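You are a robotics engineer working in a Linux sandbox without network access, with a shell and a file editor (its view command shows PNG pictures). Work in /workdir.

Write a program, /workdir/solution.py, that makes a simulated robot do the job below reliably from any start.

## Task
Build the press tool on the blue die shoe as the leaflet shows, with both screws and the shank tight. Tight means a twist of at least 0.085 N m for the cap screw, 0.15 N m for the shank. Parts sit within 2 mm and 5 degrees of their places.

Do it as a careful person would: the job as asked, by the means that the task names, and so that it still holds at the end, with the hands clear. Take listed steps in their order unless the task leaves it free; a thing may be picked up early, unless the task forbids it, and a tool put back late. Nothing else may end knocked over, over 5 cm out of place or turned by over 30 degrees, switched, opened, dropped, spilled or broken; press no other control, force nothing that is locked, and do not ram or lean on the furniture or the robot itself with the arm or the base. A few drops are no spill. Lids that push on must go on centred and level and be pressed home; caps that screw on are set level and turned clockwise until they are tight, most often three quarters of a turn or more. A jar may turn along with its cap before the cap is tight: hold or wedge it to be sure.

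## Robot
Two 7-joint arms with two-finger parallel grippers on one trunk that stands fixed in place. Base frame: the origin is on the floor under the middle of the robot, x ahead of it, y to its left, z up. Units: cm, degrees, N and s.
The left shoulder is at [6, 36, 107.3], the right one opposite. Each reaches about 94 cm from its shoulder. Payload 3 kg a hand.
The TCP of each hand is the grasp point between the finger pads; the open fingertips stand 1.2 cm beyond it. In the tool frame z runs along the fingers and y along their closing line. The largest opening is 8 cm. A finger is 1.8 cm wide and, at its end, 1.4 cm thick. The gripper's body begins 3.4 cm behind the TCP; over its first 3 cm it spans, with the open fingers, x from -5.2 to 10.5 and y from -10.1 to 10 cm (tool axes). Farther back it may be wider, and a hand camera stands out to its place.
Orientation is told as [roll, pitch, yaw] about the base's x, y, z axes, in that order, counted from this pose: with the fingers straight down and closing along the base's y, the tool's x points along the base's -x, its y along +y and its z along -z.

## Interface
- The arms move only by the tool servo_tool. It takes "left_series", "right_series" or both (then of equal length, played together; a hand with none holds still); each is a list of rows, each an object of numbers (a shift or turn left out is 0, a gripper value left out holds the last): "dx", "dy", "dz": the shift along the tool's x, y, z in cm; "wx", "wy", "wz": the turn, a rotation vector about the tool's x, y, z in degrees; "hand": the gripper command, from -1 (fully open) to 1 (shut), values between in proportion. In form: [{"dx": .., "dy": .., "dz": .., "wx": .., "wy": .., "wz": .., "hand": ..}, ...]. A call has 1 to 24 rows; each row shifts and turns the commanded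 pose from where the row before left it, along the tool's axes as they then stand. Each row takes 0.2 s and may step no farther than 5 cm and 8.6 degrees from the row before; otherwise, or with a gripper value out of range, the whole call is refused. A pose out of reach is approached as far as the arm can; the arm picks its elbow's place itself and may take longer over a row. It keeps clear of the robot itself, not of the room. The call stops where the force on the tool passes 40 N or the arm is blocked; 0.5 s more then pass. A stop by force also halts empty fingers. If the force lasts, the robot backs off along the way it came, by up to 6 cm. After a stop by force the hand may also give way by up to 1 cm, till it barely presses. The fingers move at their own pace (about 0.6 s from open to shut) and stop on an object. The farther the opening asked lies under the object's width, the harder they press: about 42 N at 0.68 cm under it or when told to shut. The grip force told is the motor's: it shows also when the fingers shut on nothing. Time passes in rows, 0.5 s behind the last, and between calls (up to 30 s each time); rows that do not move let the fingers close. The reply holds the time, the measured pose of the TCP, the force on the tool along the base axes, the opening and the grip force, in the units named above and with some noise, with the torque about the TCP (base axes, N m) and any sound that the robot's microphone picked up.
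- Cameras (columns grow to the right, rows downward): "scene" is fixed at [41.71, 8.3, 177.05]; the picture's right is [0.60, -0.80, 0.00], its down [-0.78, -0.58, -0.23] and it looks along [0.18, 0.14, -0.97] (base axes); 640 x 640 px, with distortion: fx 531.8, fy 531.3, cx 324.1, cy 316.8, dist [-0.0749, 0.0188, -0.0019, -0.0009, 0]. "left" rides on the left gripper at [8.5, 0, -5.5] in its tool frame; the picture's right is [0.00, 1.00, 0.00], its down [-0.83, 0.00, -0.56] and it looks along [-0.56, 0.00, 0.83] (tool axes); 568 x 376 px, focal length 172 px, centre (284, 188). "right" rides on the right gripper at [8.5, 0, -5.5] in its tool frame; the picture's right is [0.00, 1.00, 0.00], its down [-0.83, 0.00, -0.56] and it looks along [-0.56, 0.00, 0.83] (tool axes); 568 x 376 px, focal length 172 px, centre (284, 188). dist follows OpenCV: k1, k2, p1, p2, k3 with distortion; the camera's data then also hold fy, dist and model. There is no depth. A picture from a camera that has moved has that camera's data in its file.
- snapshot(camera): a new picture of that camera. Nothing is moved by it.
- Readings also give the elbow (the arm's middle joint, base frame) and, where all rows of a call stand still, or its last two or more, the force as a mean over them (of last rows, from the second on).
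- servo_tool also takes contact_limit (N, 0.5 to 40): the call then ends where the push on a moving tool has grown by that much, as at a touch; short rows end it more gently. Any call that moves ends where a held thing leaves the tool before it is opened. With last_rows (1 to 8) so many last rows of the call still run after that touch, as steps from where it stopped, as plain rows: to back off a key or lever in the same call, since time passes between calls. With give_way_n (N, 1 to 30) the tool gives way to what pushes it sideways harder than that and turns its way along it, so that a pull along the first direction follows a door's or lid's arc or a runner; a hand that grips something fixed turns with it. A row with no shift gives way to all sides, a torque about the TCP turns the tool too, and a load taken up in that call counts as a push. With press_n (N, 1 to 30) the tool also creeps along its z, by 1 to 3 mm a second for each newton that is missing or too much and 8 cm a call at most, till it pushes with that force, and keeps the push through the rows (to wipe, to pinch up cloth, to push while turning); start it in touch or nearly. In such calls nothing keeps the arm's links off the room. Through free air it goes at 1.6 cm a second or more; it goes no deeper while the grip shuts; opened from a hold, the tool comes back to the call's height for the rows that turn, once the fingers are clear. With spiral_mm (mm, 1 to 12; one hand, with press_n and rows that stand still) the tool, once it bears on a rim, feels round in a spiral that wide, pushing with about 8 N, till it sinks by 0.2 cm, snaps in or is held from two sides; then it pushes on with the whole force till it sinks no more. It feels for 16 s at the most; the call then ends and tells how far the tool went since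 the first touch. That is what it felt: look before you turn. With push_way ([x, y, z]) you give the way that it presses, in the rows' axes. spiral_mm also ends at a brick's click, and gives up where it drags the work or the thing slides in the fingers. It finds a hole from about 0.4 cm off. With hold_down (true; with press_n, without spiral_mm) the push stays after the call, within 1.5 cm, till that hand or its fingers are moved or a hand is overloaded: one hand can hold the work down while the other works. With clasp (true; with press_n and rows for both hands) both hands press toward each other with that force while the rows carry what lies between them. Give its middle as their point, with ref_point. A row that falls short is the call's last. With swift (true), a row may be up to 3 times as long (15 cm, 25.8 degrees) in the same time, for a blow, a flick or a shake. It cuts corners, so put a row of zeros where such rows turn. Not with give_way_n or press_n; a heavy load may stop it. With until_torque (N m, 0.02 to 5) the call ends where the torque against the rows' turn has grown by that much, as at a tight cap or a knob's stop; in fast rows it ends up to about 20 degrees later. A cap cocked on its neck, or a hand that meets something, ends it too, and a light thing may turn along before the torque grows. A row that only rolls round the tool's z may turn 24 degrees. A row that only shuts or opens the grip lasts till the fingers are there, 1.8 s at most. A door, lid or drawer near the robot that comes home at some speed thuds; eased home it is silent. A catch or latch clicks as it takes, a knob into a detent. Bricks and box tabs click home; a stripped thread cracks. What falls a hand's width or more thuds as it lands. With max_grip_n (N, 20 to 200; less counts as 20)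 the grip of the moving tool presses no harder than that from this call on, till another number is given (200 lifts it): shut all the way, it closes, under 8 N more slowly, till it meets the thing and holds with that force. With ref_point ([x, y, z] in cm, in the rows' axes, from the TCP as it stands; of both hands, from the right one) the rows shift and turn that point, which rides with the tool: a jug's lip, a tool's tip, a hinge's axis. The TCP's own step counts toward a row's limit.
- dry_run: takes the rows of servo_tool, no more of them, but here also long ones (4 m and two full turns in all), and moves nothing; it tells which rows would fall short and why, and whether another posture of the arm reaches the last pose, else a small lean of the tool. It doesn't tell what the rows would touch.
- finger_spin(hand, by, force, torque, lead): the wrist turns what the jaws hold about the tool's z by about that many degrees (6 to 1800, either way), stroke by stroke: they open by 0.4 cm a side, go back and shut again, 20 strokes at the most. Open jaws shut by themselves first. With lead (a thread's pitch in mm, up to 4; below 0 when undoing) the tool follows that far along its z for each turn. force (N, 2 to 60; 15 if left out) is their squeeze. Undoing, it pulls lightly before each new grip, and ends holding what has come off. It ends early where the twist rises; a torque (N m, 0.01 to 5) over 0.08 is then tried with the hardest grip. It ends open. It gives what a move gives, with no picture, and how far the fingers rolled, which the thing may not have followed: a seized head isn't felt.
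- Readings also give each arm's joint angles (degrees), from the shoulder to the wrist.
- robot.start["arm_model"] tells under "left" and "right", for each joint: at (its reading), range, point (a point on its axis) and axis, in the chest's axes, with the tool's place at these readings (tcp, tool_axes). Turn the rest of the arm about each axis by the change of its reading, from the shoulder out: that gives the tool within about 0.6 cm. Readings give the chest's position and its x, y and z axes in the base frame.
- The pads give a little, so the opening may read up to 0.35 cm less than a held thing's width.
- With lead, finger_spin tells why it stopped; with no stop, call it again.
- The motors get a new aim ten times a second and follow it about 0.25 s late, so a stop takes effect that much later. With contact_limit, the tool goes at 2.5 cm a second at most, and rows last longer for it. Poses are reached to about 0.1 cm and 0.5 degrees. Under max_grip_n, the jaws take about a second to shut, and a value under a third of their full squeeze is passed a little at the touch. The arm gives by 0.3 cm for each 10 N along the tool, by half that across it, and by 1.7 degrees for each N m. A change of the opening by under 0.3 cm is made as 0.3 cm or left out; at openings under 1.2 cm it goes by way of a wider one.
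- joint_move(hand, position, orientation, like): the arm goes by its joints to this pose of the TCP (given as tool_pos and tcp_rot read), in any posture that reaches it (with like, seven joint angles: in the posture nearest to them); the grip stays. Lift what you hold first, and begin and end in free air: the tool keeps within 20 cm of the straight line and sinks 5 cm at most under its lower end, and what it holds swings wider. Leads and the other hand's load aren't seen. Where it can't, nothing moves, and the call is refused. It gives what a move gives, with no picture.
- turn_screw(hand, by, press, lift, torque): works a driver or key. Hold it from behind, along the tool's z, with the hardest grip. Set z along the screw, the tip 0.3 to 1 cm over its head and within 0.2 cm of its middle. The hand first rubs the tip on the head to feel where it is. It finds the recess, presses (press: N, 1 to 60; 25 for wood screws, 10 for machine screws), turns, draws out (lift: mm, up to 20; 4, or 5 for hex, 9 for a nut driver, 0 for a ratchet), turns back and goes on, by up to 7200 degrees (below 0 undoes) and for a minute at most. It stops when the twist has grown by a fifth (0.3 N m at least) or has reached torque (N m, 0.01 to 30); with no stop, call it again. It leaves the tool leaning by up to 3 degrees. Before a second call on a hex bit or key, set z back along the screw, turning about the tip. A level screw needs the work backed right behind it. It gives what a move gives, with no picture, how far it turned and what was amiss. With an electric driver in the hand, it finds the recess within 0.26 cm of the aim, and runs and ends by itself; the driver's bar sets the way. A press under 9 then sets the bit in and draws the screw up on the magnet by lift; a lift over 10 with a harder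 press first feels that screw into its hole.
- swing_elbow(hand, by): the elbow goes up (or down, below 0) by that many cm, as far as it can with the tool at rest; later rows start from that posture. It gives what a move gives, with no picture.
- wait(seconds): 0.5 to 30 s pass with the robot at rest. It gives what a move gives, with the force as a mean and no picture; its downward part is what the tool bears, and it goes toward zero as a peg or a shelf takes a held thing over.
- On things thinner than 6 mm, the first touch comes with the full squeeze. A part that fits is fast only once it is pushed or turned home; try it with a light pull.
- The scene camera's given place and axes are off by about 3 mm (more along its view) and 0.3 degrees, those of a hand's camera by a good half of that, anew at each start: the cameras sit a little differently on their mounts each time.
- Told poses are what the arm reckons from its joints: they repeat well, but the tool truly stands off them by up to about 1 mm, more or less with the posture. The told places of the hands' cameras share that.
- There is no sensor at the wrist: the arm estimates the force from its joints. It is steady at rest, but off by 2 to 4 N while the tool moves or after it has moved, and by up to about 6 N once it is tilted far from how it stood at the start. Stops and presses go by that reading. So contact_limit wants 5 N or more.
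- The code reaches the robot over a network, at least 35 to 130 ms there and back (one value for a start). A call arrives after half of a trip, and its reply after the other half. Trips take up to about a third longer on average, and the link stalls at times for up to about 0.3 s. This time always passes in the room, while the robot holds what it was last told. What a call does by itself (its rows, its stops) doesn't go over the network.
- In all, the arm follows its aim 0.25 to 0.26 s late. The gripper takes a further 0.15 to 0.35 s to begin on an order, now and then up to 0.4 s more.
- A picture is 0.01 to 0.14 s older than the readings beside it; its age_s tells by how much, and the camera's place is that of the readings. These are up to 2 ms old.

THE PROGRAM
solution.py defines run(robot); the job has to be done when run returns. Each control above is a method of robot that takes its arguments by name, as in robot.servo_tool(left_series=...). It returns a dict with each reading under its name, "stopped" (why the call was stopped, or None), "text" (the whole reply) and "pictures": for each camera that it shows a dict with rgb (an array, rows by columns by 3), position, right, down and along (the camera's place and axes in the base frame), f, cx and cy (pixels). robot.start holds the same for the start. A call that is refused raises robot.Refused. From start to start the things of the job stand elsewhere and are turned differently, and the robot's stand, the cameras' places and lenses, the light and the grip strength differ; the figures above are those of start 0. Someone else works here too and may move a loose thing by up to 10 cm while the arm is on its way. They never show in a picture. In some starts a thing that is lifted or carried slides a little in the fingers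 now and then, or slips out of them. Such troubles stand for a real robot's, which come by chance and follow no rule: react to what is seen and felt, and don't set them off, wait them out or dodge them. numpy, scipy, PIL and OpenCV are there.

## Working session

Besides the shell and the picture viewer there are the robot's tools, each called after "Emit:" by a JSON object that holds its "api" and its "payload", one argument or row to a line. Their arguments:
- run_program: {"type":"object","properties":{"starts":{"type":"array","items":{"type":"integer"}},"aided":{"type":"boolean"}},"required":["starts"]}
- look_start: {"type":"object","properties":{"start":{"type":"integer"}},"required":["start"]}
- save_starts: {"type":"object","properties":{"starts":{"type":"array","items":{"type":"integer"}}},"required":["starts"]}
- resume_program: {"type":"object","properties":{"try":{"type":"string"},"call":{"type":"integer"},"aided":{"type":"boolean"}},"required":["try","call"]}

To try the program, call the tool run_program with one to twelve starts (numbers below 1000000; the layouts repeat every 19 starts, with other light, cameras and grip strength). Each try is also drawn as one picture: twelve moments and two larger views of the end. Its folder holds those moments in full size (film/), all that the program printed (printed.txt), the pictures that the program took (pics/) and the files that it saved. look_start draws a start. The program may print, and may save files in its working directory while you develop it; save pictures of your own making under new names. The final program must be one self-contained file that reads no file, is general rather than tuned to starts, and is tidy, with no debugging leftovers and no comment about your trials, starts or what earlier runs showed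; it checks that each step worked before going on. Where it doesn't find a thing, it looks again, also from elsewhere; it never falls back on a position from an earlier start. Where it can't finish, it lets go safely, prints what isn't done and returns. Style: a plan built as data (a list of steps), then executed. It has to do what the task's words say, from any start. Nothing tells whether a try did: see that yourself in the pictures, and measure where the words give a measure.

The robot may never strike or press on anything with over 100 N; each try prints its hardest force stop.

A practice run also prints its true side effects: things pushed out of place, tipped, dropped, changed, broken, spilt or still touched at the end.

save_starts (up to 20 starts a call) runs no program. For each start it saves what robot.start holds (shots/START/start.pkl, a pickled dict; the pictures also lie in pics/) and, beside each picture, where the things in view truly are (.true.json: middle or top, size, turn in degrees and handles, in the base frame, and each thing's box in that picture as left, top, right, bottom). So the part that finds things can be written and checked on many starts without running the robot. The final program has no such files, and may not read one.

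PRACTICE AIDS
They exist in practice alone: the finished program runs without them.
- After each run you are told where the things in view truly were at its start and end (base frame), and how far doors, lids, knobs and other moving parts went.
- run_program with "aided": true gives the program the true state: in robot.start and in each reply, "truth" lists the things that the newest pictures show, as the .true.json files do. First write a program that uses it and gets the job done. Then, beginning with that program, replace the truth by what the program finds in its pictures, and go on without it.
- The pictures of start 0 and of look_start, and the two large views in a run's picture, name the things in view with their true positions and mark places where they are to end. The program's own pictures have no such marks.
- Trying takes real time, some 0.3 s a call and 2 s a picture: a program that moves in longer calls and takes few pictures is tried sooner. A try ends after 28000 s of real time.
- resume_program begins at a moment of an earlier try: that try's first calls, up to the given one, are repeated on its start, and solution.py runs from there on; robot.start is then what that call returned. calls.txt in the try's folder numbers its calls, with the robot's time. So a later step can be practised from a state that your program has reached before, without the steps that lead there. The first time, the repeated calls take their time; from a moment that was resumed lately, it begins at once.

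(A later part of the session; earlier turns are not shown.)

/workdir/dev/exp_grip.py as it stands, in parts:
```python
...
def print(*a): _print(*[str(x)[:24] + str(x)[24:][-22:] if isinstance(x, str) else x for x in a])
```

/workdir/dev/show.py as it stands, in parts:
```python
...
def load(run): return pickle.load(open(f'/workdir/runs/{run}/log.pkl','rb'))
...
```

```bash
cd /workdir && awk '$1>=503&&$1<=526' runs/036_start68/log.txt | grep -oE "^[0-9]+ [a-z_<]+ r .*" | sed -E 's/F \[.*ey/ey/' | cut -c1-200; grep -m3 -i "wall" runs/036_start68/log.txt; cat src/i_plan.py src/h_screws.py; ls runs/036_start68
```

```text
# ------------------------------------------------------------------------------------------------------------ the plan

PLAN = [
    ("find the parts", Builder.find_all),
    ("measure the cameras", Builder.calibrate),
    *[(f"fetch each far {kind.name}", Builder.gather, kind) for kind in (BUSH, SPRING)],
    *[(f"put in {seat}", Builder.fit, seat) for seat in STACK + SCREWS],
    ("line up the bridge", Builder.square, PUNCH_PLATE),
    *[(f"run down {seat}", Builder.run_down, seat) for seat in SCREWS],
    *[(f"tighten {seat}", Builder.tighten, seat) for seat in SCREWS],
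    ("put the hex driver back", Builder.return_driver),
    (f"put in {TOP}", Builder.fit, TOP),
    (f"run down {TOP}", Builder.run_down, TOP),
    (f"tighten {TOP}", Builder.tighten_by_hand, TOP),
    ("square up the tool", Builder.square, SHOE),
    ("take the hands away", Builder.clear_hands),
]
ATTEMPTS = 15


def attempt(builder, name, action, *details):
    """Carries out a step, again after each trouble; tells whether it is done."""
    builder.surveyed = False
    for _ in range(ATTEMPTS):
        try:
            builder.recover()
            action(builder, *details)
            return True
        except (Trouble, builder.robot.Refused) as trouble:
            print(f"{name}: {trouble}")
    return False


def run(robot):
    builder = Builder(robot)
    for number, step in enumerate(PLAN):
        if not attempt(builder, *step):
            with suppress(Trouble, robot.Refused):
                builder.clear_hands()
            print("Not done:", "; ".join(name for name, *_ in PLAN[number:-1] or PLAN[-1:]))
            return
    print("The press tool is built.")


# ------------------------------------------------------------------------------------------------------------ screwing

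STROKE = 280.0
PITCH = {SCREW: 0.1, SHANK: 0.15}
TIGHT = {SCREW: 0.22, SHANK: 0.16}    # N m, with room for the noise of the readings
SOCKET_DEPTH = 0.4


class Builder(Fitter):
    """Adds what turns: the screws, the shank and the hex driver."""

    def at_seat(self, seat):
        return min(self.built(seat.kind), key=lambda thing: np.linalg.norm(thing.pose.pos - self.place_of(seat).pos))

    def square(self, guide):
        """Nudges the bridge, with all that is screwed to it, till it sits truly over the guide."""
        seat, ends = Seat(BRIDGE, 0, guide, 0), [(-PILLAR_X, 0, 0), (PILLAR_X, 0, 0)]
        top = self.built(BRIDGE)[0].pose.out(BRIDGE.height * UP)
        hand, tool = self.hand_for(top), None
        for tolerance in (0.08, 0.08, 0.11, 0.15):
            views = self.look_around(hand, Pose(top + 5 * UP, FINGERS_DOWN))
            bridge, goal = self.sight_built(views, BRIDGE), self.sight_seat(views, seat)[0]
            if np.linalg.norm(bridge.out(ends) - goal.out(ends), axis=1).max() < tolerance:
                return
            tool = tool or min((bridge @ Pose((BRIDGE.height + 0.4) * UP, tool_axes(yaw)) for yaw in (0, 180)),
                               key=lambda grip: abs(hand.yaw_of(grip) - hand.easy_yaw(top)))
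            self.travel(hand, tool.shifted(3 * UP), BRIDGE.width + 1.3)
            hand.feel(tool, limit=8, step=0.5)
            hand.fingers(0)
            tool = goal @ bridge.inverse() @ Pose(np.r_[hand.pose.pos[:2], tool.pos[2]], hand.pose.axes)
            hand.settle(tool)
            hand.fingers(BRIDGE.width + 1.3)
            hand.back_off(3 * UP)
        raise Trouble(f"the bridge does not sit truly over the {guide.name}")

    def straddle(self, seat):
        """Sets open fingers round the head of a screw or the shank, ready for a stroke; gives the hand."""
        kind, bridge = seat.kind, self.built(BRIDGE)[0]
        grip = [seat.x, 0, BRIDGE.height + (1.5 if kind is SCREW else 2.2)]
        hand = self.hand_for(bridge.pose.out(grip))
        axes = tool_axes(hand.easy_yaw(bridge.pose.out(grip)) + STROKE / 2)
        self.travel(hand, Pose(bridge.pose.out(grip) + 4 * UP, axes), kind.width + 1.0)
        start = Pose(self.sight_built([hand.look()], BRIDGE).out(grip), axes)
        touched = hand.feel(start.shifted(3.5 * UP), start, limit=8, step=0.5)
        if touched and hand.pose.pos[2] > start.pos[2] + 0.3:
            hand.back_off(2 * UP)
            raise Trouble(f"the fingers met something over {seat}")
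        return hand

    def run_down(self, seat):
        """Turns a screw or the shank down onto the bridge with the fingers."""
        kind, thing, hand = seat.kind, self.at_seat(seat), self.straddle(seat)
        way = LEVEL[kind] + kind.drums[-1][0] - LEVEL[BRIDGE] - BRIDGE.height
        for _ in range(int(way / PITCH[kind] * 360 / STROKE) + 1):
            hand.follow([hand.aim] + hand.roll(hand.aim.shifted(-0.15 * UP), STROKE), 0)
            hand.follow([hand.aim] + hand.roll(hand.aim.shifted(0.15 * UP), -STROKE), kind.width + 1.0)
        hand.back_off(4 * UP)
        if not self.sight_seated(thing, seat, hand, way):
            if kind is SCREW:
                self.square(PUNCH_PLATE)
            raise Trouble(f"{seat} has not gone down")

    def tighten_by_hand(self, seat):
        hand = self.straddle(seat)
        idle = hand.idle_torque(hand.aim.pos)
        hand.fingers(0)
        hand.follow(hand.roll(hand.aim, STROKE - 20 * NOTCH, 12))
        tight = hand.wind(hand.aim.pos, 20, idle + TIGHT[seat.kind], 8)
        hand.fingers(seat.kind.width + 1.0)
        hand.back_off(4 * UP)
        if not tight:
            raise Trouble(f"{seat} is not tight yet")

    def swing_range(self, pose):
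        """The tool poses, clockwise, through which the load can be turned at that pose without a break."""
        hand, thing = self.load.hand, self.load.thing
        points, runs = self.obstacles([thing]), [[]]
        tools = [pose @ upright(0, 0, 0, yaw) @ self.load.hold for yaw in range(0, 360, NOTCH)]
        for tool in sorted(tools, key=hand.yaw_of, reverse=True):
            if np.isfinite(self.stance_cost(hand, tool, thing.kind.width, points)):
                runs[-1].append(tool)
            else:
                runs.append([])
        longest = max(runs, key=len)
        return longest[max(len(longest) - 30, 0) // 2:][:30]

    def tighten(self, seat):
        """Sets the hex driver into a screw's head and turns it till the screw is tight."""
        def socket(screw):
            return screw.pose.shifted((SCREW.height - SOCKET_DEPTH) * UP)

        def aim(views):
            thing.pose = self.sight_built(views, BRIDGE) @ upright(seat.x, 0, BRIDGE.height - SCREW.drums[-1][0])
            thing.pose = self.sight(views, thing, 0.06) or thing.pose
            return [socket(thing)]

        thing = self.at_seat(seat)
        if not self.load or len(self.swing_range(socket(thing))) < 16:
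            self.return_driver()
            grasp = self.plan_grasp(self.to_hand(DRIVER), [socket(screw) for screw in self.built(SCREW)])
            if not grasp:
                raise Trouble("no grip is found for the hex driver")
            self.take(grasp)
        hand = self.load.hand
        for _ in HOPS:
            tools = self.swing_range(socket(thing)) or self.load.tools[-1:]
            tool = self.bring(tools[0], SOCKET_DEPTH, aim)[0]
            self.stance, pivot = None, tool.out(self.load.hold.inverse().pos)
            idle = hand.idle_torque(pivot)
            hand.feel(tool.shifted(0.6 * UP), tool.shifted(-0.3 * UP), limit=15, step=0.2)
            tight = hand.wind(pivot, len(tools) - 1, idle + TIGHT[SCREW], 4)
            for _ in range(3 * tight):
                hand.twist(pivot, -NOTCH)
            hand.back_off(2 * UP)
            self.check_grip()
            self.load.misses = 0 if tight else self.load.misses + 1
            if tight:
                return
        self.return_driver()
        raise Trouble(f"the hex driver has not tightened {seat}")

    def return_driver(self):
        """Gets the hex driver into its stand, turned as it was if it can be."""
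        for _ in range(4):
            driver = self.to_hand(DRIVER)[0]
            if driver.holder:
                return
            stances = [(socket, socket @ self.load.hold) for socket in self.sockets(driver) if self.load]
            if stances and self.stance_cost(self.load.hand, stances[0][1], DRIVER.width, self.obstacles([driver])) < 20:
                self.put_down(*stances[0])
            else:
                self.set_aside(driver)
            self.recover()
        raise Trouble("the hex driver is not in its stand")

    def clear_hands(self):
        """Sets down what is still held and parks both hands."""
        if self.load:
            with suppress(Trouble):
                self.set_aside(self.load.thing)
        if self.load:
            self.lay_down()
        for hand in self.hands:
            self.make_room(hand)
calls.txt
film
film.png
log.pkl
log.txt
pics
printed.txt
solution.py
```

```bash
cd /workdir && cat dev/wrap.py; cat dev/exp_tumble.py; cat dev/build.sh
```

```text
# ===== development wrapper =====
import pickle as _pk, traceback as _tb, sys as _sys, builtins as _bi
np.set_printoptions(precision=2, suppress=True, linewidth=200)
_LOG = []; _FITS = []; _STEPS = []; _STATE = {'n': 0, 't': 0, 'truth': [], 'views': {}, 'b': None}
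def log(*a): _LOG.append('%d t%.0f ' % (_STATE['n'], _STATE['t']) + ' '.join(str(x) for x in a))
def print(*a): log('PRINT', *a); _bi.print(_STATE['n'], *a)
def ps(p): return '%s yaw %.1f tilt %s' % (p.pos, p.yaw, np.round(np.degrees(p.axes[:2, 2]), 1))
def step(b, name):
    _STATE['b'] = b; log('STEP', name)
    _STEPS.append(dict(name=name, n=_STATE['n'], things=[(t.kind.name, t.pose.pos, t.pose.axes, t.built) for t in b.things], leaflets=[(p.pos, p.axes) for p in b.leaflets], mounts=[h.mount for h in b.hands]))
_attempt = attempt
def attempt(b, name, *a):
    step(b, name); return _attempt(b, name, *a)
def _truth(kind, near, truth=None):
    t = [t for t in (truth or _STATE['truth']) if t['name'].endswith(kind.name)]
    return min(t, key=lambda t: np.linalg.norm(near - t['centre'])) if t else None
def _err(kind, p, truth=None):
    mid = p.out([0, 0, kind.height / 2]); t = _truth(kind, mid, truth)
    return 'TRUE err %s y%s t%s' % (mid - t['centre'], t['yaw'], t['tilt']) if t else ''
class _Spy:
    def __init__(s, r): s._r = r; s.start = r.start; s.Refused = r.Refused
    def __getattr__(s, name):
        def f(**k):
            _STATE['n'] += 1
            o = getattr(s._r, name)(**k)
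            _STATE['t'] = o.get('time_s', _STATE['t'])
            if name == 'snapshot':
                _STATE['truth'] = o.get('truth', [])
                for p in o['pictures'].values(): p['n'] = _STATE['n']
            elif name == 'wait': pass
            elif name == 'dry_run': log('dry', o['text'][:150].replace('\n', ' '))
            elif 'time_s' in o:
                h = k.get('hand') or ('left' if 'left_series' in k else 'right')
                extra = [l.split(';')[0].replace('the force on the tool changed by as much as was asked', 'touch') for l in o['text'].split('\n') if l.split(':')[0] not in s.start and 'joints allow' not in l and 'stops so far' not in l and 'mean force' not in l]
                who = '<'.join([fr.name for fr in _tb.extract_stack()[-8:-1][::-1] if fr.name not in ('glide', '_move2', '_feel2', 'follow', 'f', 'run', '<module>')][:2])
                log('   ', who, h[0], *['%s=%s' % (a[:7], b) for a, b in k.items() if 'series' not in a and a not in ('hand', 'push_way', 'like', 'position', 'orientation')], o[h + '_tool_pos'], o[h + '_tcp_rot'], 'F', o[h + '_contact_force'], 'Tz', o[h + '_ft_torque'][2], 'w', o[h + '_grip_width'], o[h + '_finger_force'], 'ey %.0f J%d/%d/%d' % (o[h + '_elbow'][1], *o[h + '_joint angles'][:3]), '!!' if extra else '', *extra)
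            return o
        return f
_vi = View.__init__
def _vinit(s, picture, *a, **k):
    _vi(s, picture, *a, **k); s.n = picture.get('n', 0); s.truth = _STATE['truth']; _keep(s)
View.__init__ = _vinit
def _keep(v):
    _STATE['views'][v.n] = dict(png=cv2.imencode('.png', v.rgb.astype(np.uint8))[1], free=cv2.imencode('.png', v.free)[1], cam=(v.camera.pos, v.camera.axes), told=(v.told.pos, v.told.axes),
        tool=getattr(v, 'tool', None) and (v.tool.pos, v.tool.axes), focal=v.focal, centre=v.centre, dist=v.dist, opening=getattr(v, 'opening', None), truth=v.truth)
_refine = refine
def refine(views, kind, pose, slack, *a, **k):
    p, s = _refine(views, kind, pose, slack, *a, **k)
    who = _sys._getframe(1).f_code.co_name; k = {**dict(zip(('start', 'others', 'frame'), a)), **k}
    r = p
    if who == 'check_load': p, pose = views[-1].tool @ p, views[-1].tool @ pose
    if who not in ('find_boxes', 'locate', '<listcomp>', 'support'):
        who = who + '<' + _sys._getframe(2).f_code.co_name
        _FITS.append(dict(n=[v.n for v in views], kind=kind.name, who=who, prior=(pose.pos, pose.axes), pose=(p.pos, p.axes), s=s, slack=slack, others=[(t.kind.name, t.pose.pos, t.pose.axes) for t in k.get('others', ())]))
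        log('fit', who, kind.name, [v.n for v in views], ps(p), 'moved', p.pos - pose.pos, 'sup %.2f' % s, _err(kind, p, views[-1].truth))
    return r, s
_locate = locate
def locate(views, kind, near, spread, others, guesses=()):
    F = _locate(views, kind, near, spread, others, guesses); T = [t for v in views for t in v.truth]
    _LOCS.append(dict(n=[v.n for v in views], kind=kind.name, near=near, spread=spread, others=[(t.kind.name, t.pose.pos, t.pose.axes, t.built) for t in others], guesses=[(g.pos, g.axes) for g in guesses]))
    for v in views: _keep(v); _FITS.append(dict(n=[v.n], kind=kind.name, who='locate', pose=(F[0][1].pos, F[0][1].axes), s=F[0][0]))
    log('LOCATE', kind.name, [v.n for v in views], 'spread', spread, 'score %.2f' % F[0][0], F[0][1].out([0, 0, kind.height / 2]), 'tilt %.0f' % F[0][1].tilt, _err(kind, F[0][1], T))
    return F
_slide = find_slide
def find_slide(views, kind, held, down, knocked):
    p = _slide(views, kind, held, down, knocked); _SLIDES.append(dict(n=[v.n for v in views], kind=kind.name, held=(held.pos, held.axes), down=down))
    log('SLID' if p is not held else 'held', kind.name, p.pos - held.pos, turn_of(p.axes @ held.axes.T), _err(kind, views[-1].tool @ p, views[-1].truth))
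    return p
_LOCS = []; _SLIDES = []
_move = Hand.move
def _move2(s, *goals, **k):
    _move(s, *goals, **k)
    if 'point' in k: _STATE['goal'] = goals[-1], k['point']; _LOG[-1] += ' MISS %s' % (s.pose.out(k['point']) - goals[-1].out(k['point']))[:2]
Hand.move = _move2
_feel = Hand.feel
def _feel2(s, *goals, **k):
    r = _feel(s, *goals, **k)
    if k.get('step') == 0.12: g, pt = _STATE['goal']; _LOG[-1] += ' INMISS %s' % (s.pose.out(pt) - g.out(pt))[:2]
    return r
Hand.feel = _feel2
_take = Fitter.take
def _take2(s, g):
    log('PLAN', g.thing.kind.name, g.hand.side, 'cost %.1f' % g.cost, *['%s yaw %.0f lean %.0f' % (t.pos, g.hand.yaw_of(t), np.degrees(np.arcsin(-t.axes[2, 0]))) for t in g.tools]); return _take(s, g)
Fitter.take = _take2
def _verdict(robot):
    b = _STATE['b']; T = [t for c in ('scene', 'left', 'right') for t in robot.snapshot(camera=c).get('truth', [])]
    if not T or not b.shoe: return
    shoe = upright(*np.round(b.shoe.pose.pos), -90); out = []
    for seat in STACK + SCREWS + [TOP]:
        mid = Thing(seat.kind, shoe @ seat.on(SHOE)).middle - {SCREW: 0.65, SHANK: 0.45}.get(seat.kind, 0) * UP; t = _truth(seat.kind, mid, T)
        out.append('%s%s' % (seat.kind.name.split()[-1][:2], '?' if not t else '%.1f' % np.linalg.norm(mid - t['centre']) + ('/%d' % t['tilt'] if t['tilt'] > 1 else '') + ('y%d' % wrap(t['yaw'] + 90, 180) if seat.kind.box else '')))
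    print('END', *out)
def _wrapped(body):
    def run(robot):
        spy = _Spy(robot)
        try: body(spy); _verdict(spy)
        except Exception: log(_tb.format_exc()); print(_tb.format_exc()[-400:])
        open('log.txt', 'w').write('\n'.join(_LOG) + '\n')
        _pk.dump(dict(fits=_FITS, views=_STATE['views'], steps=_STEPS, locs=_LOCS, slides=_SLIDES), open('log.pkl', 'wb'))
    return run
_run = run
run = _wrapped(_run)


# ===== practice only: lets the bridge tumble on the bench, to exercise the recovery =====
_DICE = {}
def _ready(b):
    place = b.place_of(STACK[-1])
    for _ in range(4):
        things = b.to_hand(BRIDGE)
        if found := b.fetch(things, [place] * (not on_end(BRIDGE, things[0].pose))): break
        b.set_aside(b.load.thing if b.load else things[0]); b.recover()
    else: raise Trouble('no grip')
    tools = b.bring(found[1], 2, lambda v: [place] * 2); h = b.load.hand; v = h.look()
    print('READY lean %.0f' % (180 - h.pose.tilt), _err(BRIDGE, h.pose @ b.load.hold.inverse(), v.truth))
    b.stance = None
    if h.pose.tilt < 165 or abs(b.load.hold.pos[0]) > 1.5: b.set_aside(b.load.thing)
def _tumble(b):
    r = _DICE.setdefault('r', np.random.default_rng(int(abs(b.robot.start['left_tool_pos'][0] * 1000))))
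    if not b.load: b.fetch(b.to_hand(BRIDGE), [b.place_of(STACK[-1])])
    h, t = b.load.hand, b.load.thing
    spots = b.free_spots(t); spot = spots[r.integers(len(spots))]
    goal = Pose(np.r_[spot[:2], TABLE], tool_axes(0) @ turn([r.choice([-1, 1]) * r.uniform(42, 58), 0, 0]))
    goal.pos[2] = b.headroom(h, [goal]) + r.uniform(0, 2); goal = h.within_reach(goal, 3)
    b.travel(h, goal); h.fingers(7); b.load = None; t.pose = resting(BRIDGE, spot, 0); t.doubt = ASTRAY
    b.travel(h, Pose(goal.pos + 5 * UP, tool_axes(0)), 8); v = h.look(); T = _truth(BRIDGE, spot, v.truth)
    print('TUMBLED', T and (T['centre'], T['tilt']))
PLAN = PLAN[:2] + [('t', _tumble), ('r', _ready)] * 4
ATTEMPTS = 6
#!/bin/bash
# build.sh [extra dev files...]
cd /workdir; cat src/[a-z]_*.py > dev/sol.py; cat dev/sol.py "$@" > solution.py; python3 -m py_compile solution.py
```

```bash
cd /workdir && awk '$1>=503&&$1<=526' runs/036_start68/log.txt | grep " ey " | sed -E 's/ F \[.* ey/ ey/; s/ +/ /g' | cut -c1-150; grep -m2 "die shoe" runs/036_start68/log.txt | cut -c1-200; for r in 036_start63 036_start64 036_start68 035_start64 035_start68; do echo $r; grep PLAN runs/$r/log.txt | cut -c1-170; done; python3 - <<'E'
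import pickle
s=pickle.load(open('shots/0/start.pkl','rb'))
import json
print(s['arm_model']['right'])
print(s['chest position'])
E
```

```text
504 t860 move<travel r [50.1, -6.42, 104.97] [0.2, 33.5, 157.9] ey -33 J32/-6/7 
505 t864 move<travel r [48.13, 1.34, 83.61] [-0.3, 41.9, -163.0] ey -24 J32/23/7 
508 t867 move<travel r [48.27, 1.32, 81.21] [-9.8, 41.0, -177.3] ey -24 J30/27/9 
511 t871 look_around<take r [48.24, 1.32, 81.26] [10.2, -41.0, 2.6] ey -44 J-29/63/68 
514 t878 move<travel r [48.25, 1.3, 81.15] [2.1, 15.8, 138.1] ey -37 J-16/59/67 
515 t882 move<travel r [48.22, 1.35, 78.0] [-0.1, 42.0, -162.3] ey -39 J-18/54/57 
518 t884 feel<take r contact=8 [48.12, 1.22, 75.98] [-0.1, 42.0, -162.8] ey -38 J-17/57/55 
519 t886 fingers<take r [48.1, 1.23, 75.99] [-0.1, 42.0, -162.8] ey -38 J-17/57/55 
520 t888 feel<take r contact=18 [48.11, 1.21, 78.49] [-0.1, 41.8, -162.8] ey -39 J-19/53/58 
521 t889 move<travel r [48.04, 1.22, 84.24] [-0.2, 41.8, -162.8] ey -40 J-24/46/65 
522 t892 move<travel r [53.14, 0.33, 84.33] [-43.7, 5.3, -178.2] ey -51 J-41/75/65 !! the right forearm leant on something, up to 25 N stopped in row 
523 t893 fingers<recover r [53.15, 0.33, 84.32] [-43.7, 5.3, -178.2] ey -51 J-41/75/65 !! the right forearm leant on something, up to 14 N
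524 t894 move<travel r [53.13, 0.44, 84.28] [-44.0, 4.9, -178.1] ey -51 J-41/75/65 !! the right forearm leant on something, up to 35 N stopped in row 
525 t895 fingers<recover r [53.12, 0.44, 84.29] [-43.9, 4.9, -178.0] ey -51 J-41/75/65 !! the right forearm leant on something, up to 22 N
526 t896 move<travel r [53.03, 0.56, 84.35] [-44.0, 4.5, -177.6] ey -51 J-41/76/65 !! the right forearm leant on something, up to 34 N hardest press o
25 t37 fit calibrate<calibrate die shoe [19] [65.88  1.76 74.13] yaw -90.3 tilt [0. 0.] moved [ 0.02 -0.61  0.13] sup 0.91 
25 t37 fit calibrate<calibrate die shoe [22] [66.27  1.87 74.13] yaw -90.2 tilt [0. 0.] moved [ 0.41 -0.5   0.13] sup 0.94 
036_start63
38 t61 PLAN clamp bridge right cost 0.1 [ 61.53 -37.88  77.1 ] yaw 72 lean -0 [ 61.08 -13.37  84.4 ] yaw 90 lean -0
84 t143 PLAN clamp bridge left cost 12.5 [58.29  1.47 75.7 ] yaw -23 lean -0 [61.08 -9.67 84.4 ] yaw -90 lean -0
139 t228 PLAN clamp bridge right cost 0.0 [67.68  8.63 75.7 ] yaw 90 lean -0 [ 61.08 -13.37  84.4 ] yaw 90 lean -0
205 t349 PLAN clamp bridge left cost 55.6 [61.85 -0.03 76.39] yaw -179 lean 26 [67.68  8.02 80.65] yaw -90 lean -63
250 t423 PLAN clamp bridge left cost 28.6 [67.68  9.07 75.99] yaw -90 lean -42 [67.68 10.19 81.45] yaw -90 lean 48
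298 t510 PLAN clamp bridge right cost 27.5 [67.67  8.21 82.1 ] yaw 90 lean 42 [ 44.58 -12.68  75.7 ] yaw 180 lean -48
365 t627 PLAN clamp bridge left cost 0.7 [ 48.23 -12.7   75.7 ] yaw -179 lean -0 [ 61.08 -12.67  84.4 ] yaw -90 lean -0
416 t720 PLAN clamp bridge right cost 43.3 [68.94 15.92 75.99] yaw 180 lean -42 [67.68  8.01 81.45] yaw 90 lean 48
465 t805 PLAN clamp bridge left cost 19.1 [67.7  10.03 82.1 ] yaw -90 lean 42 [ 44.58 -12.68  75.7 ] yaw -180 lean -48
509 t883 PLAN clamp bridge left cost 0.7 [ 48.29 -12.61  75.7 ] yaw -180 lean -0 [ 61.08 -12.67  84.4 ] yaw -90 lean -0
568 t974 PLAN clamp bridge left cost 0.9 [69.67 11.91 75.7 ] yaw 9 lean -0 [ 61.08 -12.67  84.4 ] yaw -90 lean -0
036_start64
37 t60 PLAN clamp bridge right cost 0.0 [ 61.11 -23.09  77.1 ] yaw 72 lean -0 [60.98  1.64 84.4 ] yaw 90 lean -0
83 t139 PLAN clamp bridge right cost 1.9 [50.58  7.85 75.7 ] yaw 13 lean -0 [60.98  1.64 84.4 ] yaw 90 lean -0
111 t185 PLAN clamp bridge left cost 2.4 [50.57  7.89 75.7 ] yaw 13 lean -0 [60.98  2.34 84.4 ] yaw -90 lean -0
141 t236 PLAN clamp bridge left cost 6.0 [51.27  8.03 75.7 ] yaw -167 lean -0 [60.98  2.34 84.4 ] yaw -90 lean -0
167 t271 PLAN clamp bridge right cost 6.3 [51.27  8.05 75.7 ] yaw 193 lean -0 [60.98  1.64 84.4 ] yaw 90 lean -0
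196 t319 PLAN clamp bridge left cost 7.9 [49.79  7.69 75.7 ] yaw -167 lean -0 [60.98  0.84 84.4 ] yaw -90 lean -0
258 t418 PLAN clamp bridge left cost 0.4 [68.8  16.86 75.7 ] yaw -16 lean -0 [60.98  2.34 84.4 ] yaw -90 lean -0
316 t502 PLAN clamp bridge left cost 44.8 [66.46 29.12 75.98] yaw -179 lean 27 [65.7  21.88 79.15] yaw -90 lean -63
382 t609 PLAN clamp bridge left cost 25.1 [65.65 27.61 75.99] yaw -90 lean -42 [69.66 18.11 79.95] yaw -90 lean 48
429 t698 PLAN clamp bridge right cost 18.6 [69.66 16.29 82.1 ] yaw 90 lean 42 [63.01 22.96 78.85] yaw 180 lean -24
474 t774 PLAN clamp bridge left cost 0.6 [64.61 23.   75.7 ] yaw -0 lean -0 [60.98  2.34 84.4 ] yaw -90 lean -0
537 t866 PLAN clamp bridge left cost 44.4 [60.96 24.2  75.98] yaw -170 lean 27 [65.7  21.88 79.15] yaw -90 lean -63
584 t949 PLAN clamp bridge left cost 22.7 [65.69 25.54 75.99] yaw -90 lean -42 [69.66 18.11 79.95] yaw -90 lean 48
631 t1036 PLAN clamp bridge right cost 18.6 [69.69 16.28 82.1 ] yaw 90 lean 42 [63.01 22.96 78.85] yaw 180 lean -24
676 t1112 PLAN clamp bridge left cost 0.6 [64.63 22.96 75.7 ] yaw 0 lean -0 [60.98  2.34 84.4 ] yaw -90 lean -0
036_start68
36 t60 PLAN clamp bridge right cost 0.0 [ 66.17 -21.72  77.1 ] yaw 80 lean -0 [65.96  1.65 84.4 ] yaw 90 lean -0
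143 t231 PLAN clamp bridge left cost 26.2 [57.58 16.05 75.99] yaw 2 lean -42 [53.82  2.27 79.95] yaw -90 lean 48
189 t314 PLAN clamp bridge right cost 28.2 [53.82  0.4  82.1 ] yaw 90 lean 42 [50.52  1.18 75.7 ] yaw 180 lean -48
229 t379 PLAN clamp bridge right cost 0.9 [54.18  1.27 75.7 ] yaw 180 lean -0 [65.96  1.65 84.4 ] yaw 90 lean -0
297 t493 PLAN clamp bridge right cost 71.3 [54.77 31.5  75.98] yaw 0 lean 27 [53.82  2.26 82.15] yaw 90 lean -63
342 t567 PLAN clamp bridge right cost 40.9 [53.52  0.76 75.99] yaw 85 lean -42 [53.82  0.09 81.45] yaw 90 lean 48
391 t658 PLAN clamp bridge left cost 20.2 [53.9   2.01 82.1 ] yaw -90 lean 42 [50.52  1.18 75.7 ] yaw -180 lean -48
431 t725 PLAN clamp bridge right cost 1.0 [54.16  1.21 75.7 ] yaw 180 lean -0 [65.96  1.65 84.4 ] yaw 90 lean -0
503 t854 PLAN clamp bridge right cost 38.9 [48.18  1.26 75.99] yaw 197 lean -42 [53.82  0.09 81.45] yaw 90 lean 48
035_start64
37 t60 PLAN clamp bridge right cost 0.0 [ 61.1 -23.1  77.1] yaw 72 lean -0 [60.99  1.62 84.4 ] yaw 90 lean -0
98 t166 PLAN clamp bridge right cost 2.0 [49.52  9.65 75.7 ] yaw 57 lean -0 [60.99  1.62 84.4 ] yaw 90 lean -0
162 t272 PLAN clamp bridge left cost 16.6 [69.63 23.01 75.98] yaw -0 lean 27 [65.7  21.88 79.15] yaw -90 lean -63
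225 t368 PLAN clamp bridge left cost 26.2 [65.65 27.39 75.99] yaw -90 lean -42 [69.66 18.11 79.95] yaw -90 lean 48
271 t450 PLAN clamp bridge left cost 16.0 [69.66 17.83 82.1 ] yaw -90 lean 42 [60.99 -1.33 84.4 ] yaw -90 lean -48
318 t539 PLAN clamp bridge left cost 0.1 [65.7  23.31 75.7 ] yaw -90 lean -0 [60.99  2.32 84.4 ] yaw -90 lean -0
405 t675 PLAN clamp bridge left cost 0.6 [65.65 18.26 75.7 ] yaw -0 lean -0 [60.99  2.32 84.4 ] yaw -90 lean -0
465 t760 PLAN clamp bridge left cost 17.3 [60.87 24.34 75.98] yaw -167 lean 27 [65.7  21.88 79.15] yaw -90 lean -63
531 t869 PLAN clamp bridge left cost 26.1 [65.41 27.7  75.99] yaw -87 lean -42 [69.66 18.11 79.95] yaw -90 lean 48
575 t947 PLAN clamp bridge left cost 16.0 [69.7  17.83 82.1 ] yaw -90 lean 42 [60.99 -1.33 84.4 ] yaw -90 lean -48
035_start68
36 t60 PLAN clamp bridge right cost 0.0 [ 66.18 -21.72  77.1 ] yaw 80 lean -0 [65.99  1.65 84.4 ] yaw 90 lean -0
83 t146 PLAN clamp bridge left cost 25.8 [57.5  15.04 75.99] yaw 1 lean -42 [53.82  2.27 79.95] yaw -90 lean 48
129 t229 PLAN clamp bridge right cost 26.2 [53.8   1.96 82.1 ] yaw 90 lean -27 [65.99 -1.3  84.4 ] yaw 90 lean 63
{'at': [36.64, -13.1, 5.54, 132.45, 1.44, 60.6, 41.32], 'range': [[-164.0, 164.0], [-99.0, 99.0], [-164.0, 164.0], [6.0, 174.0], [-164.0, 164.0], [-33.0, 179.0], [-209.0, 119.0]], 'point': [[6.0, -36.0, 0.0], [6.0, -36.0, 0.0], [0.25, -40.27, 30.78], [6.2, -34.86, 32.64], [34.22, -9.94, 20.97], [34.22, -9.94, 20.97], [40.83, -4.13, 10.27]], 'axis': [[0.0, 0.0, 1.0], [-0.5967, 0.8025, 0.0], [-0.1818, -0.1352, 0.974], [-0.6694, 0.7426, -0.0219], [0.6542, 0.5753, -0.4909], [-0.6603, 0.751, 0.0001], [-0.0001, 0.0, -1.0]], 'slides': [False, False, False, False, False, False, False], 'tcp': [40.83, -4.13, 0.27], 'tool_axes': [[-1.0, -0.0001, 0.0001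], [-0.0001, 1.0, 0.0], [-0.0001, 0.0, -1.0]]}
[0.01, -0.01, 107.3]
```

```bash
cd /workdir && grep -l "blocked" runs/*/log.txt runs/*/printed.txt 2>/dev/null; awk '$1>=316&&$1<=330' runs/036_start63/log.txt | sed -E 's/ F \[.* ey/ ey/; s/ +/ /g' | cut -c1-260; echo; for r in 036_start63 036_start64 036_start68 035_start64 035_start68; do echo $r $(grep -m1 "calibrate die shoe" runs/$r/log.txt | cut -c45-70); grep -E "[a-z] r .* ey " runs/$r/log.txt | sed -E 's/^([0-9]+) .* ey (-?[0-9]+) (J[-0-9\/]+).*/\2 \1 \3/' | sort -n | head -3 | tr '\n' ';'; echo; done
```

```text
runs/023_start20/log.txt
runs/024_start0/log.txt
runs/027_start41/log.txt
runs/031_start49/log.txt
runs/036_start68/log.txt
runs/005_start17/printed.txt
runs/023_start20/printed.txt
runs/027_start41/printed.txt
runs/036_start68/printed.txt
316 t548 move<travel r [44.62, -12.74, 84.67] [4.5, -47.8, -5.8] ey -8 J121/57/-64 
319 t552 look_around<bring r [44.68, -12.69, 84.7] [-4.6, 47.8, 174.0] ey -9 J136/81/-65 
321 t553 held clamp bridge [0. 0. 0.] [0. 0. 0.] TRUE err [-0.02 -0.01 0.02] y-3.0 t3
321 t553 fit check_load<bring clamp bridge [318, 321] [ 47.99 -12.76 82.94] yaw -2.9 tilt [-0.2 -3.2] moved [ 0.01 0. -0.08] sup 1.00 TRUE err [-0.01 -0.01 -0.06] y-3.0 t3
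322 t555 move<travel r [44.63, -12.66, 84.41] [-0.1, 48.0, -179.8] ey -9 J136/82/-64 !! right hand out of reach, approached as far as the arm can: row 3 (row 3: the arm would meet the robot's body
322 t555 PRINT r: the right arm did not get there: it fell short
323 t556 fingers<recover r [44.62, -12.66, 84.41] [-0.1, 48.0, -179.8] ey -9 J136/82/-64 
324 t558 move<travel r [44.57, -12.77, 100.27] [-0.1, 48.0, -179.8] ey -12 J146/75/-91 
326 t562 move<travel r [61.09, -9.68, 88.75] [47.2, 7.3, 173.9] ey -5 J89/82/-78 
329 t567 look_around<bring r [61.05, -9.7, 88.67] [-47.5, -7.2, -6.2] ey -4 J89/83/-79 

036_start63 [ 60.68 -12.89 74.34] ya
-57 347 J-57/69/78;-56 344 J-56/68/78;-49 348 J-45/54/80;
036_start64 [60.51 2.05 74.22] yaw -
-37 199 J13/-3/-14;-37 464 J24/-3/-25;-37 63 J16/-3/-17;
036_start68 [65.88 1.76 74.13] yaw -
-51 522 J-41/75/65;-51 523 J-41/75/65;-51 524 J-41/75/65;
035_start64 [60.51 2.05 74.24] yaw -
-37 141 J7/-3/-9;-37 63 J16/-3/-17;-36 28 J4/-3/-6;
035_start68 [65.83 1.73 74.12] yaw -
-43 179 J-26/77/78;-43 182 J-27/81/80;-42 176 J-25/73/75;
```

```bash
cd /workdir && for r in 023_start20 027_start41 031_start49; do echo $r; grep -m3 blocked runs/$r/log.txt | sed -E 's/ F \[.* ey/ ey/; s/ +/ /g' | cut -c1-300; done
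```

```text
023_start20
640 t1068 move<travel r [62.27, -31.4, 105.15] [0.0, -0.2, 29.9] ey -54 !! the right forearm leant on something, up to 92 N hardest press of base, trunk or arm so far: 58 N stopped in row 8 (right hand): the arm was blocked
640 t1068 PRINT put in the shank: the right arm did not get there: stopped in row 8 (right hand): the arm was blocked
641 t1071 move<travel r [60.7, -35.13, 105.22] [-0.3, -0.2, 19.1] ey -53 !! the right forearm leant on something, up to 52 N hardest press of base, trunk or arm so far: 58 N stopped in row 3 (right hand): the arm was blocked
027_start41
953 t1525 move<travel r [60.28, -2.47, 90.42] [-46.7, -0.2, 176.1] ey -51 J-43/66/69 !! the right forearm leant on something, up to 14 N stopped in row 10 (right hand): the arm was blocked
953 t1525 PRINT right cap screw: the right stopped in row 10 (right hand): the arm was blocked
031_start49
1016 t1756 feel<push r contact=10 [86.82, -5.51, 76.35] [-0.1, -27.3, 13.5] ey -23 J24/79/-7 !! the right forearm leant on something, up to 43 N hardest press of base, trunk or arm so far: 43 N stopped in row 8 (right hand): the arm was blocked (forearm on something outside)
```

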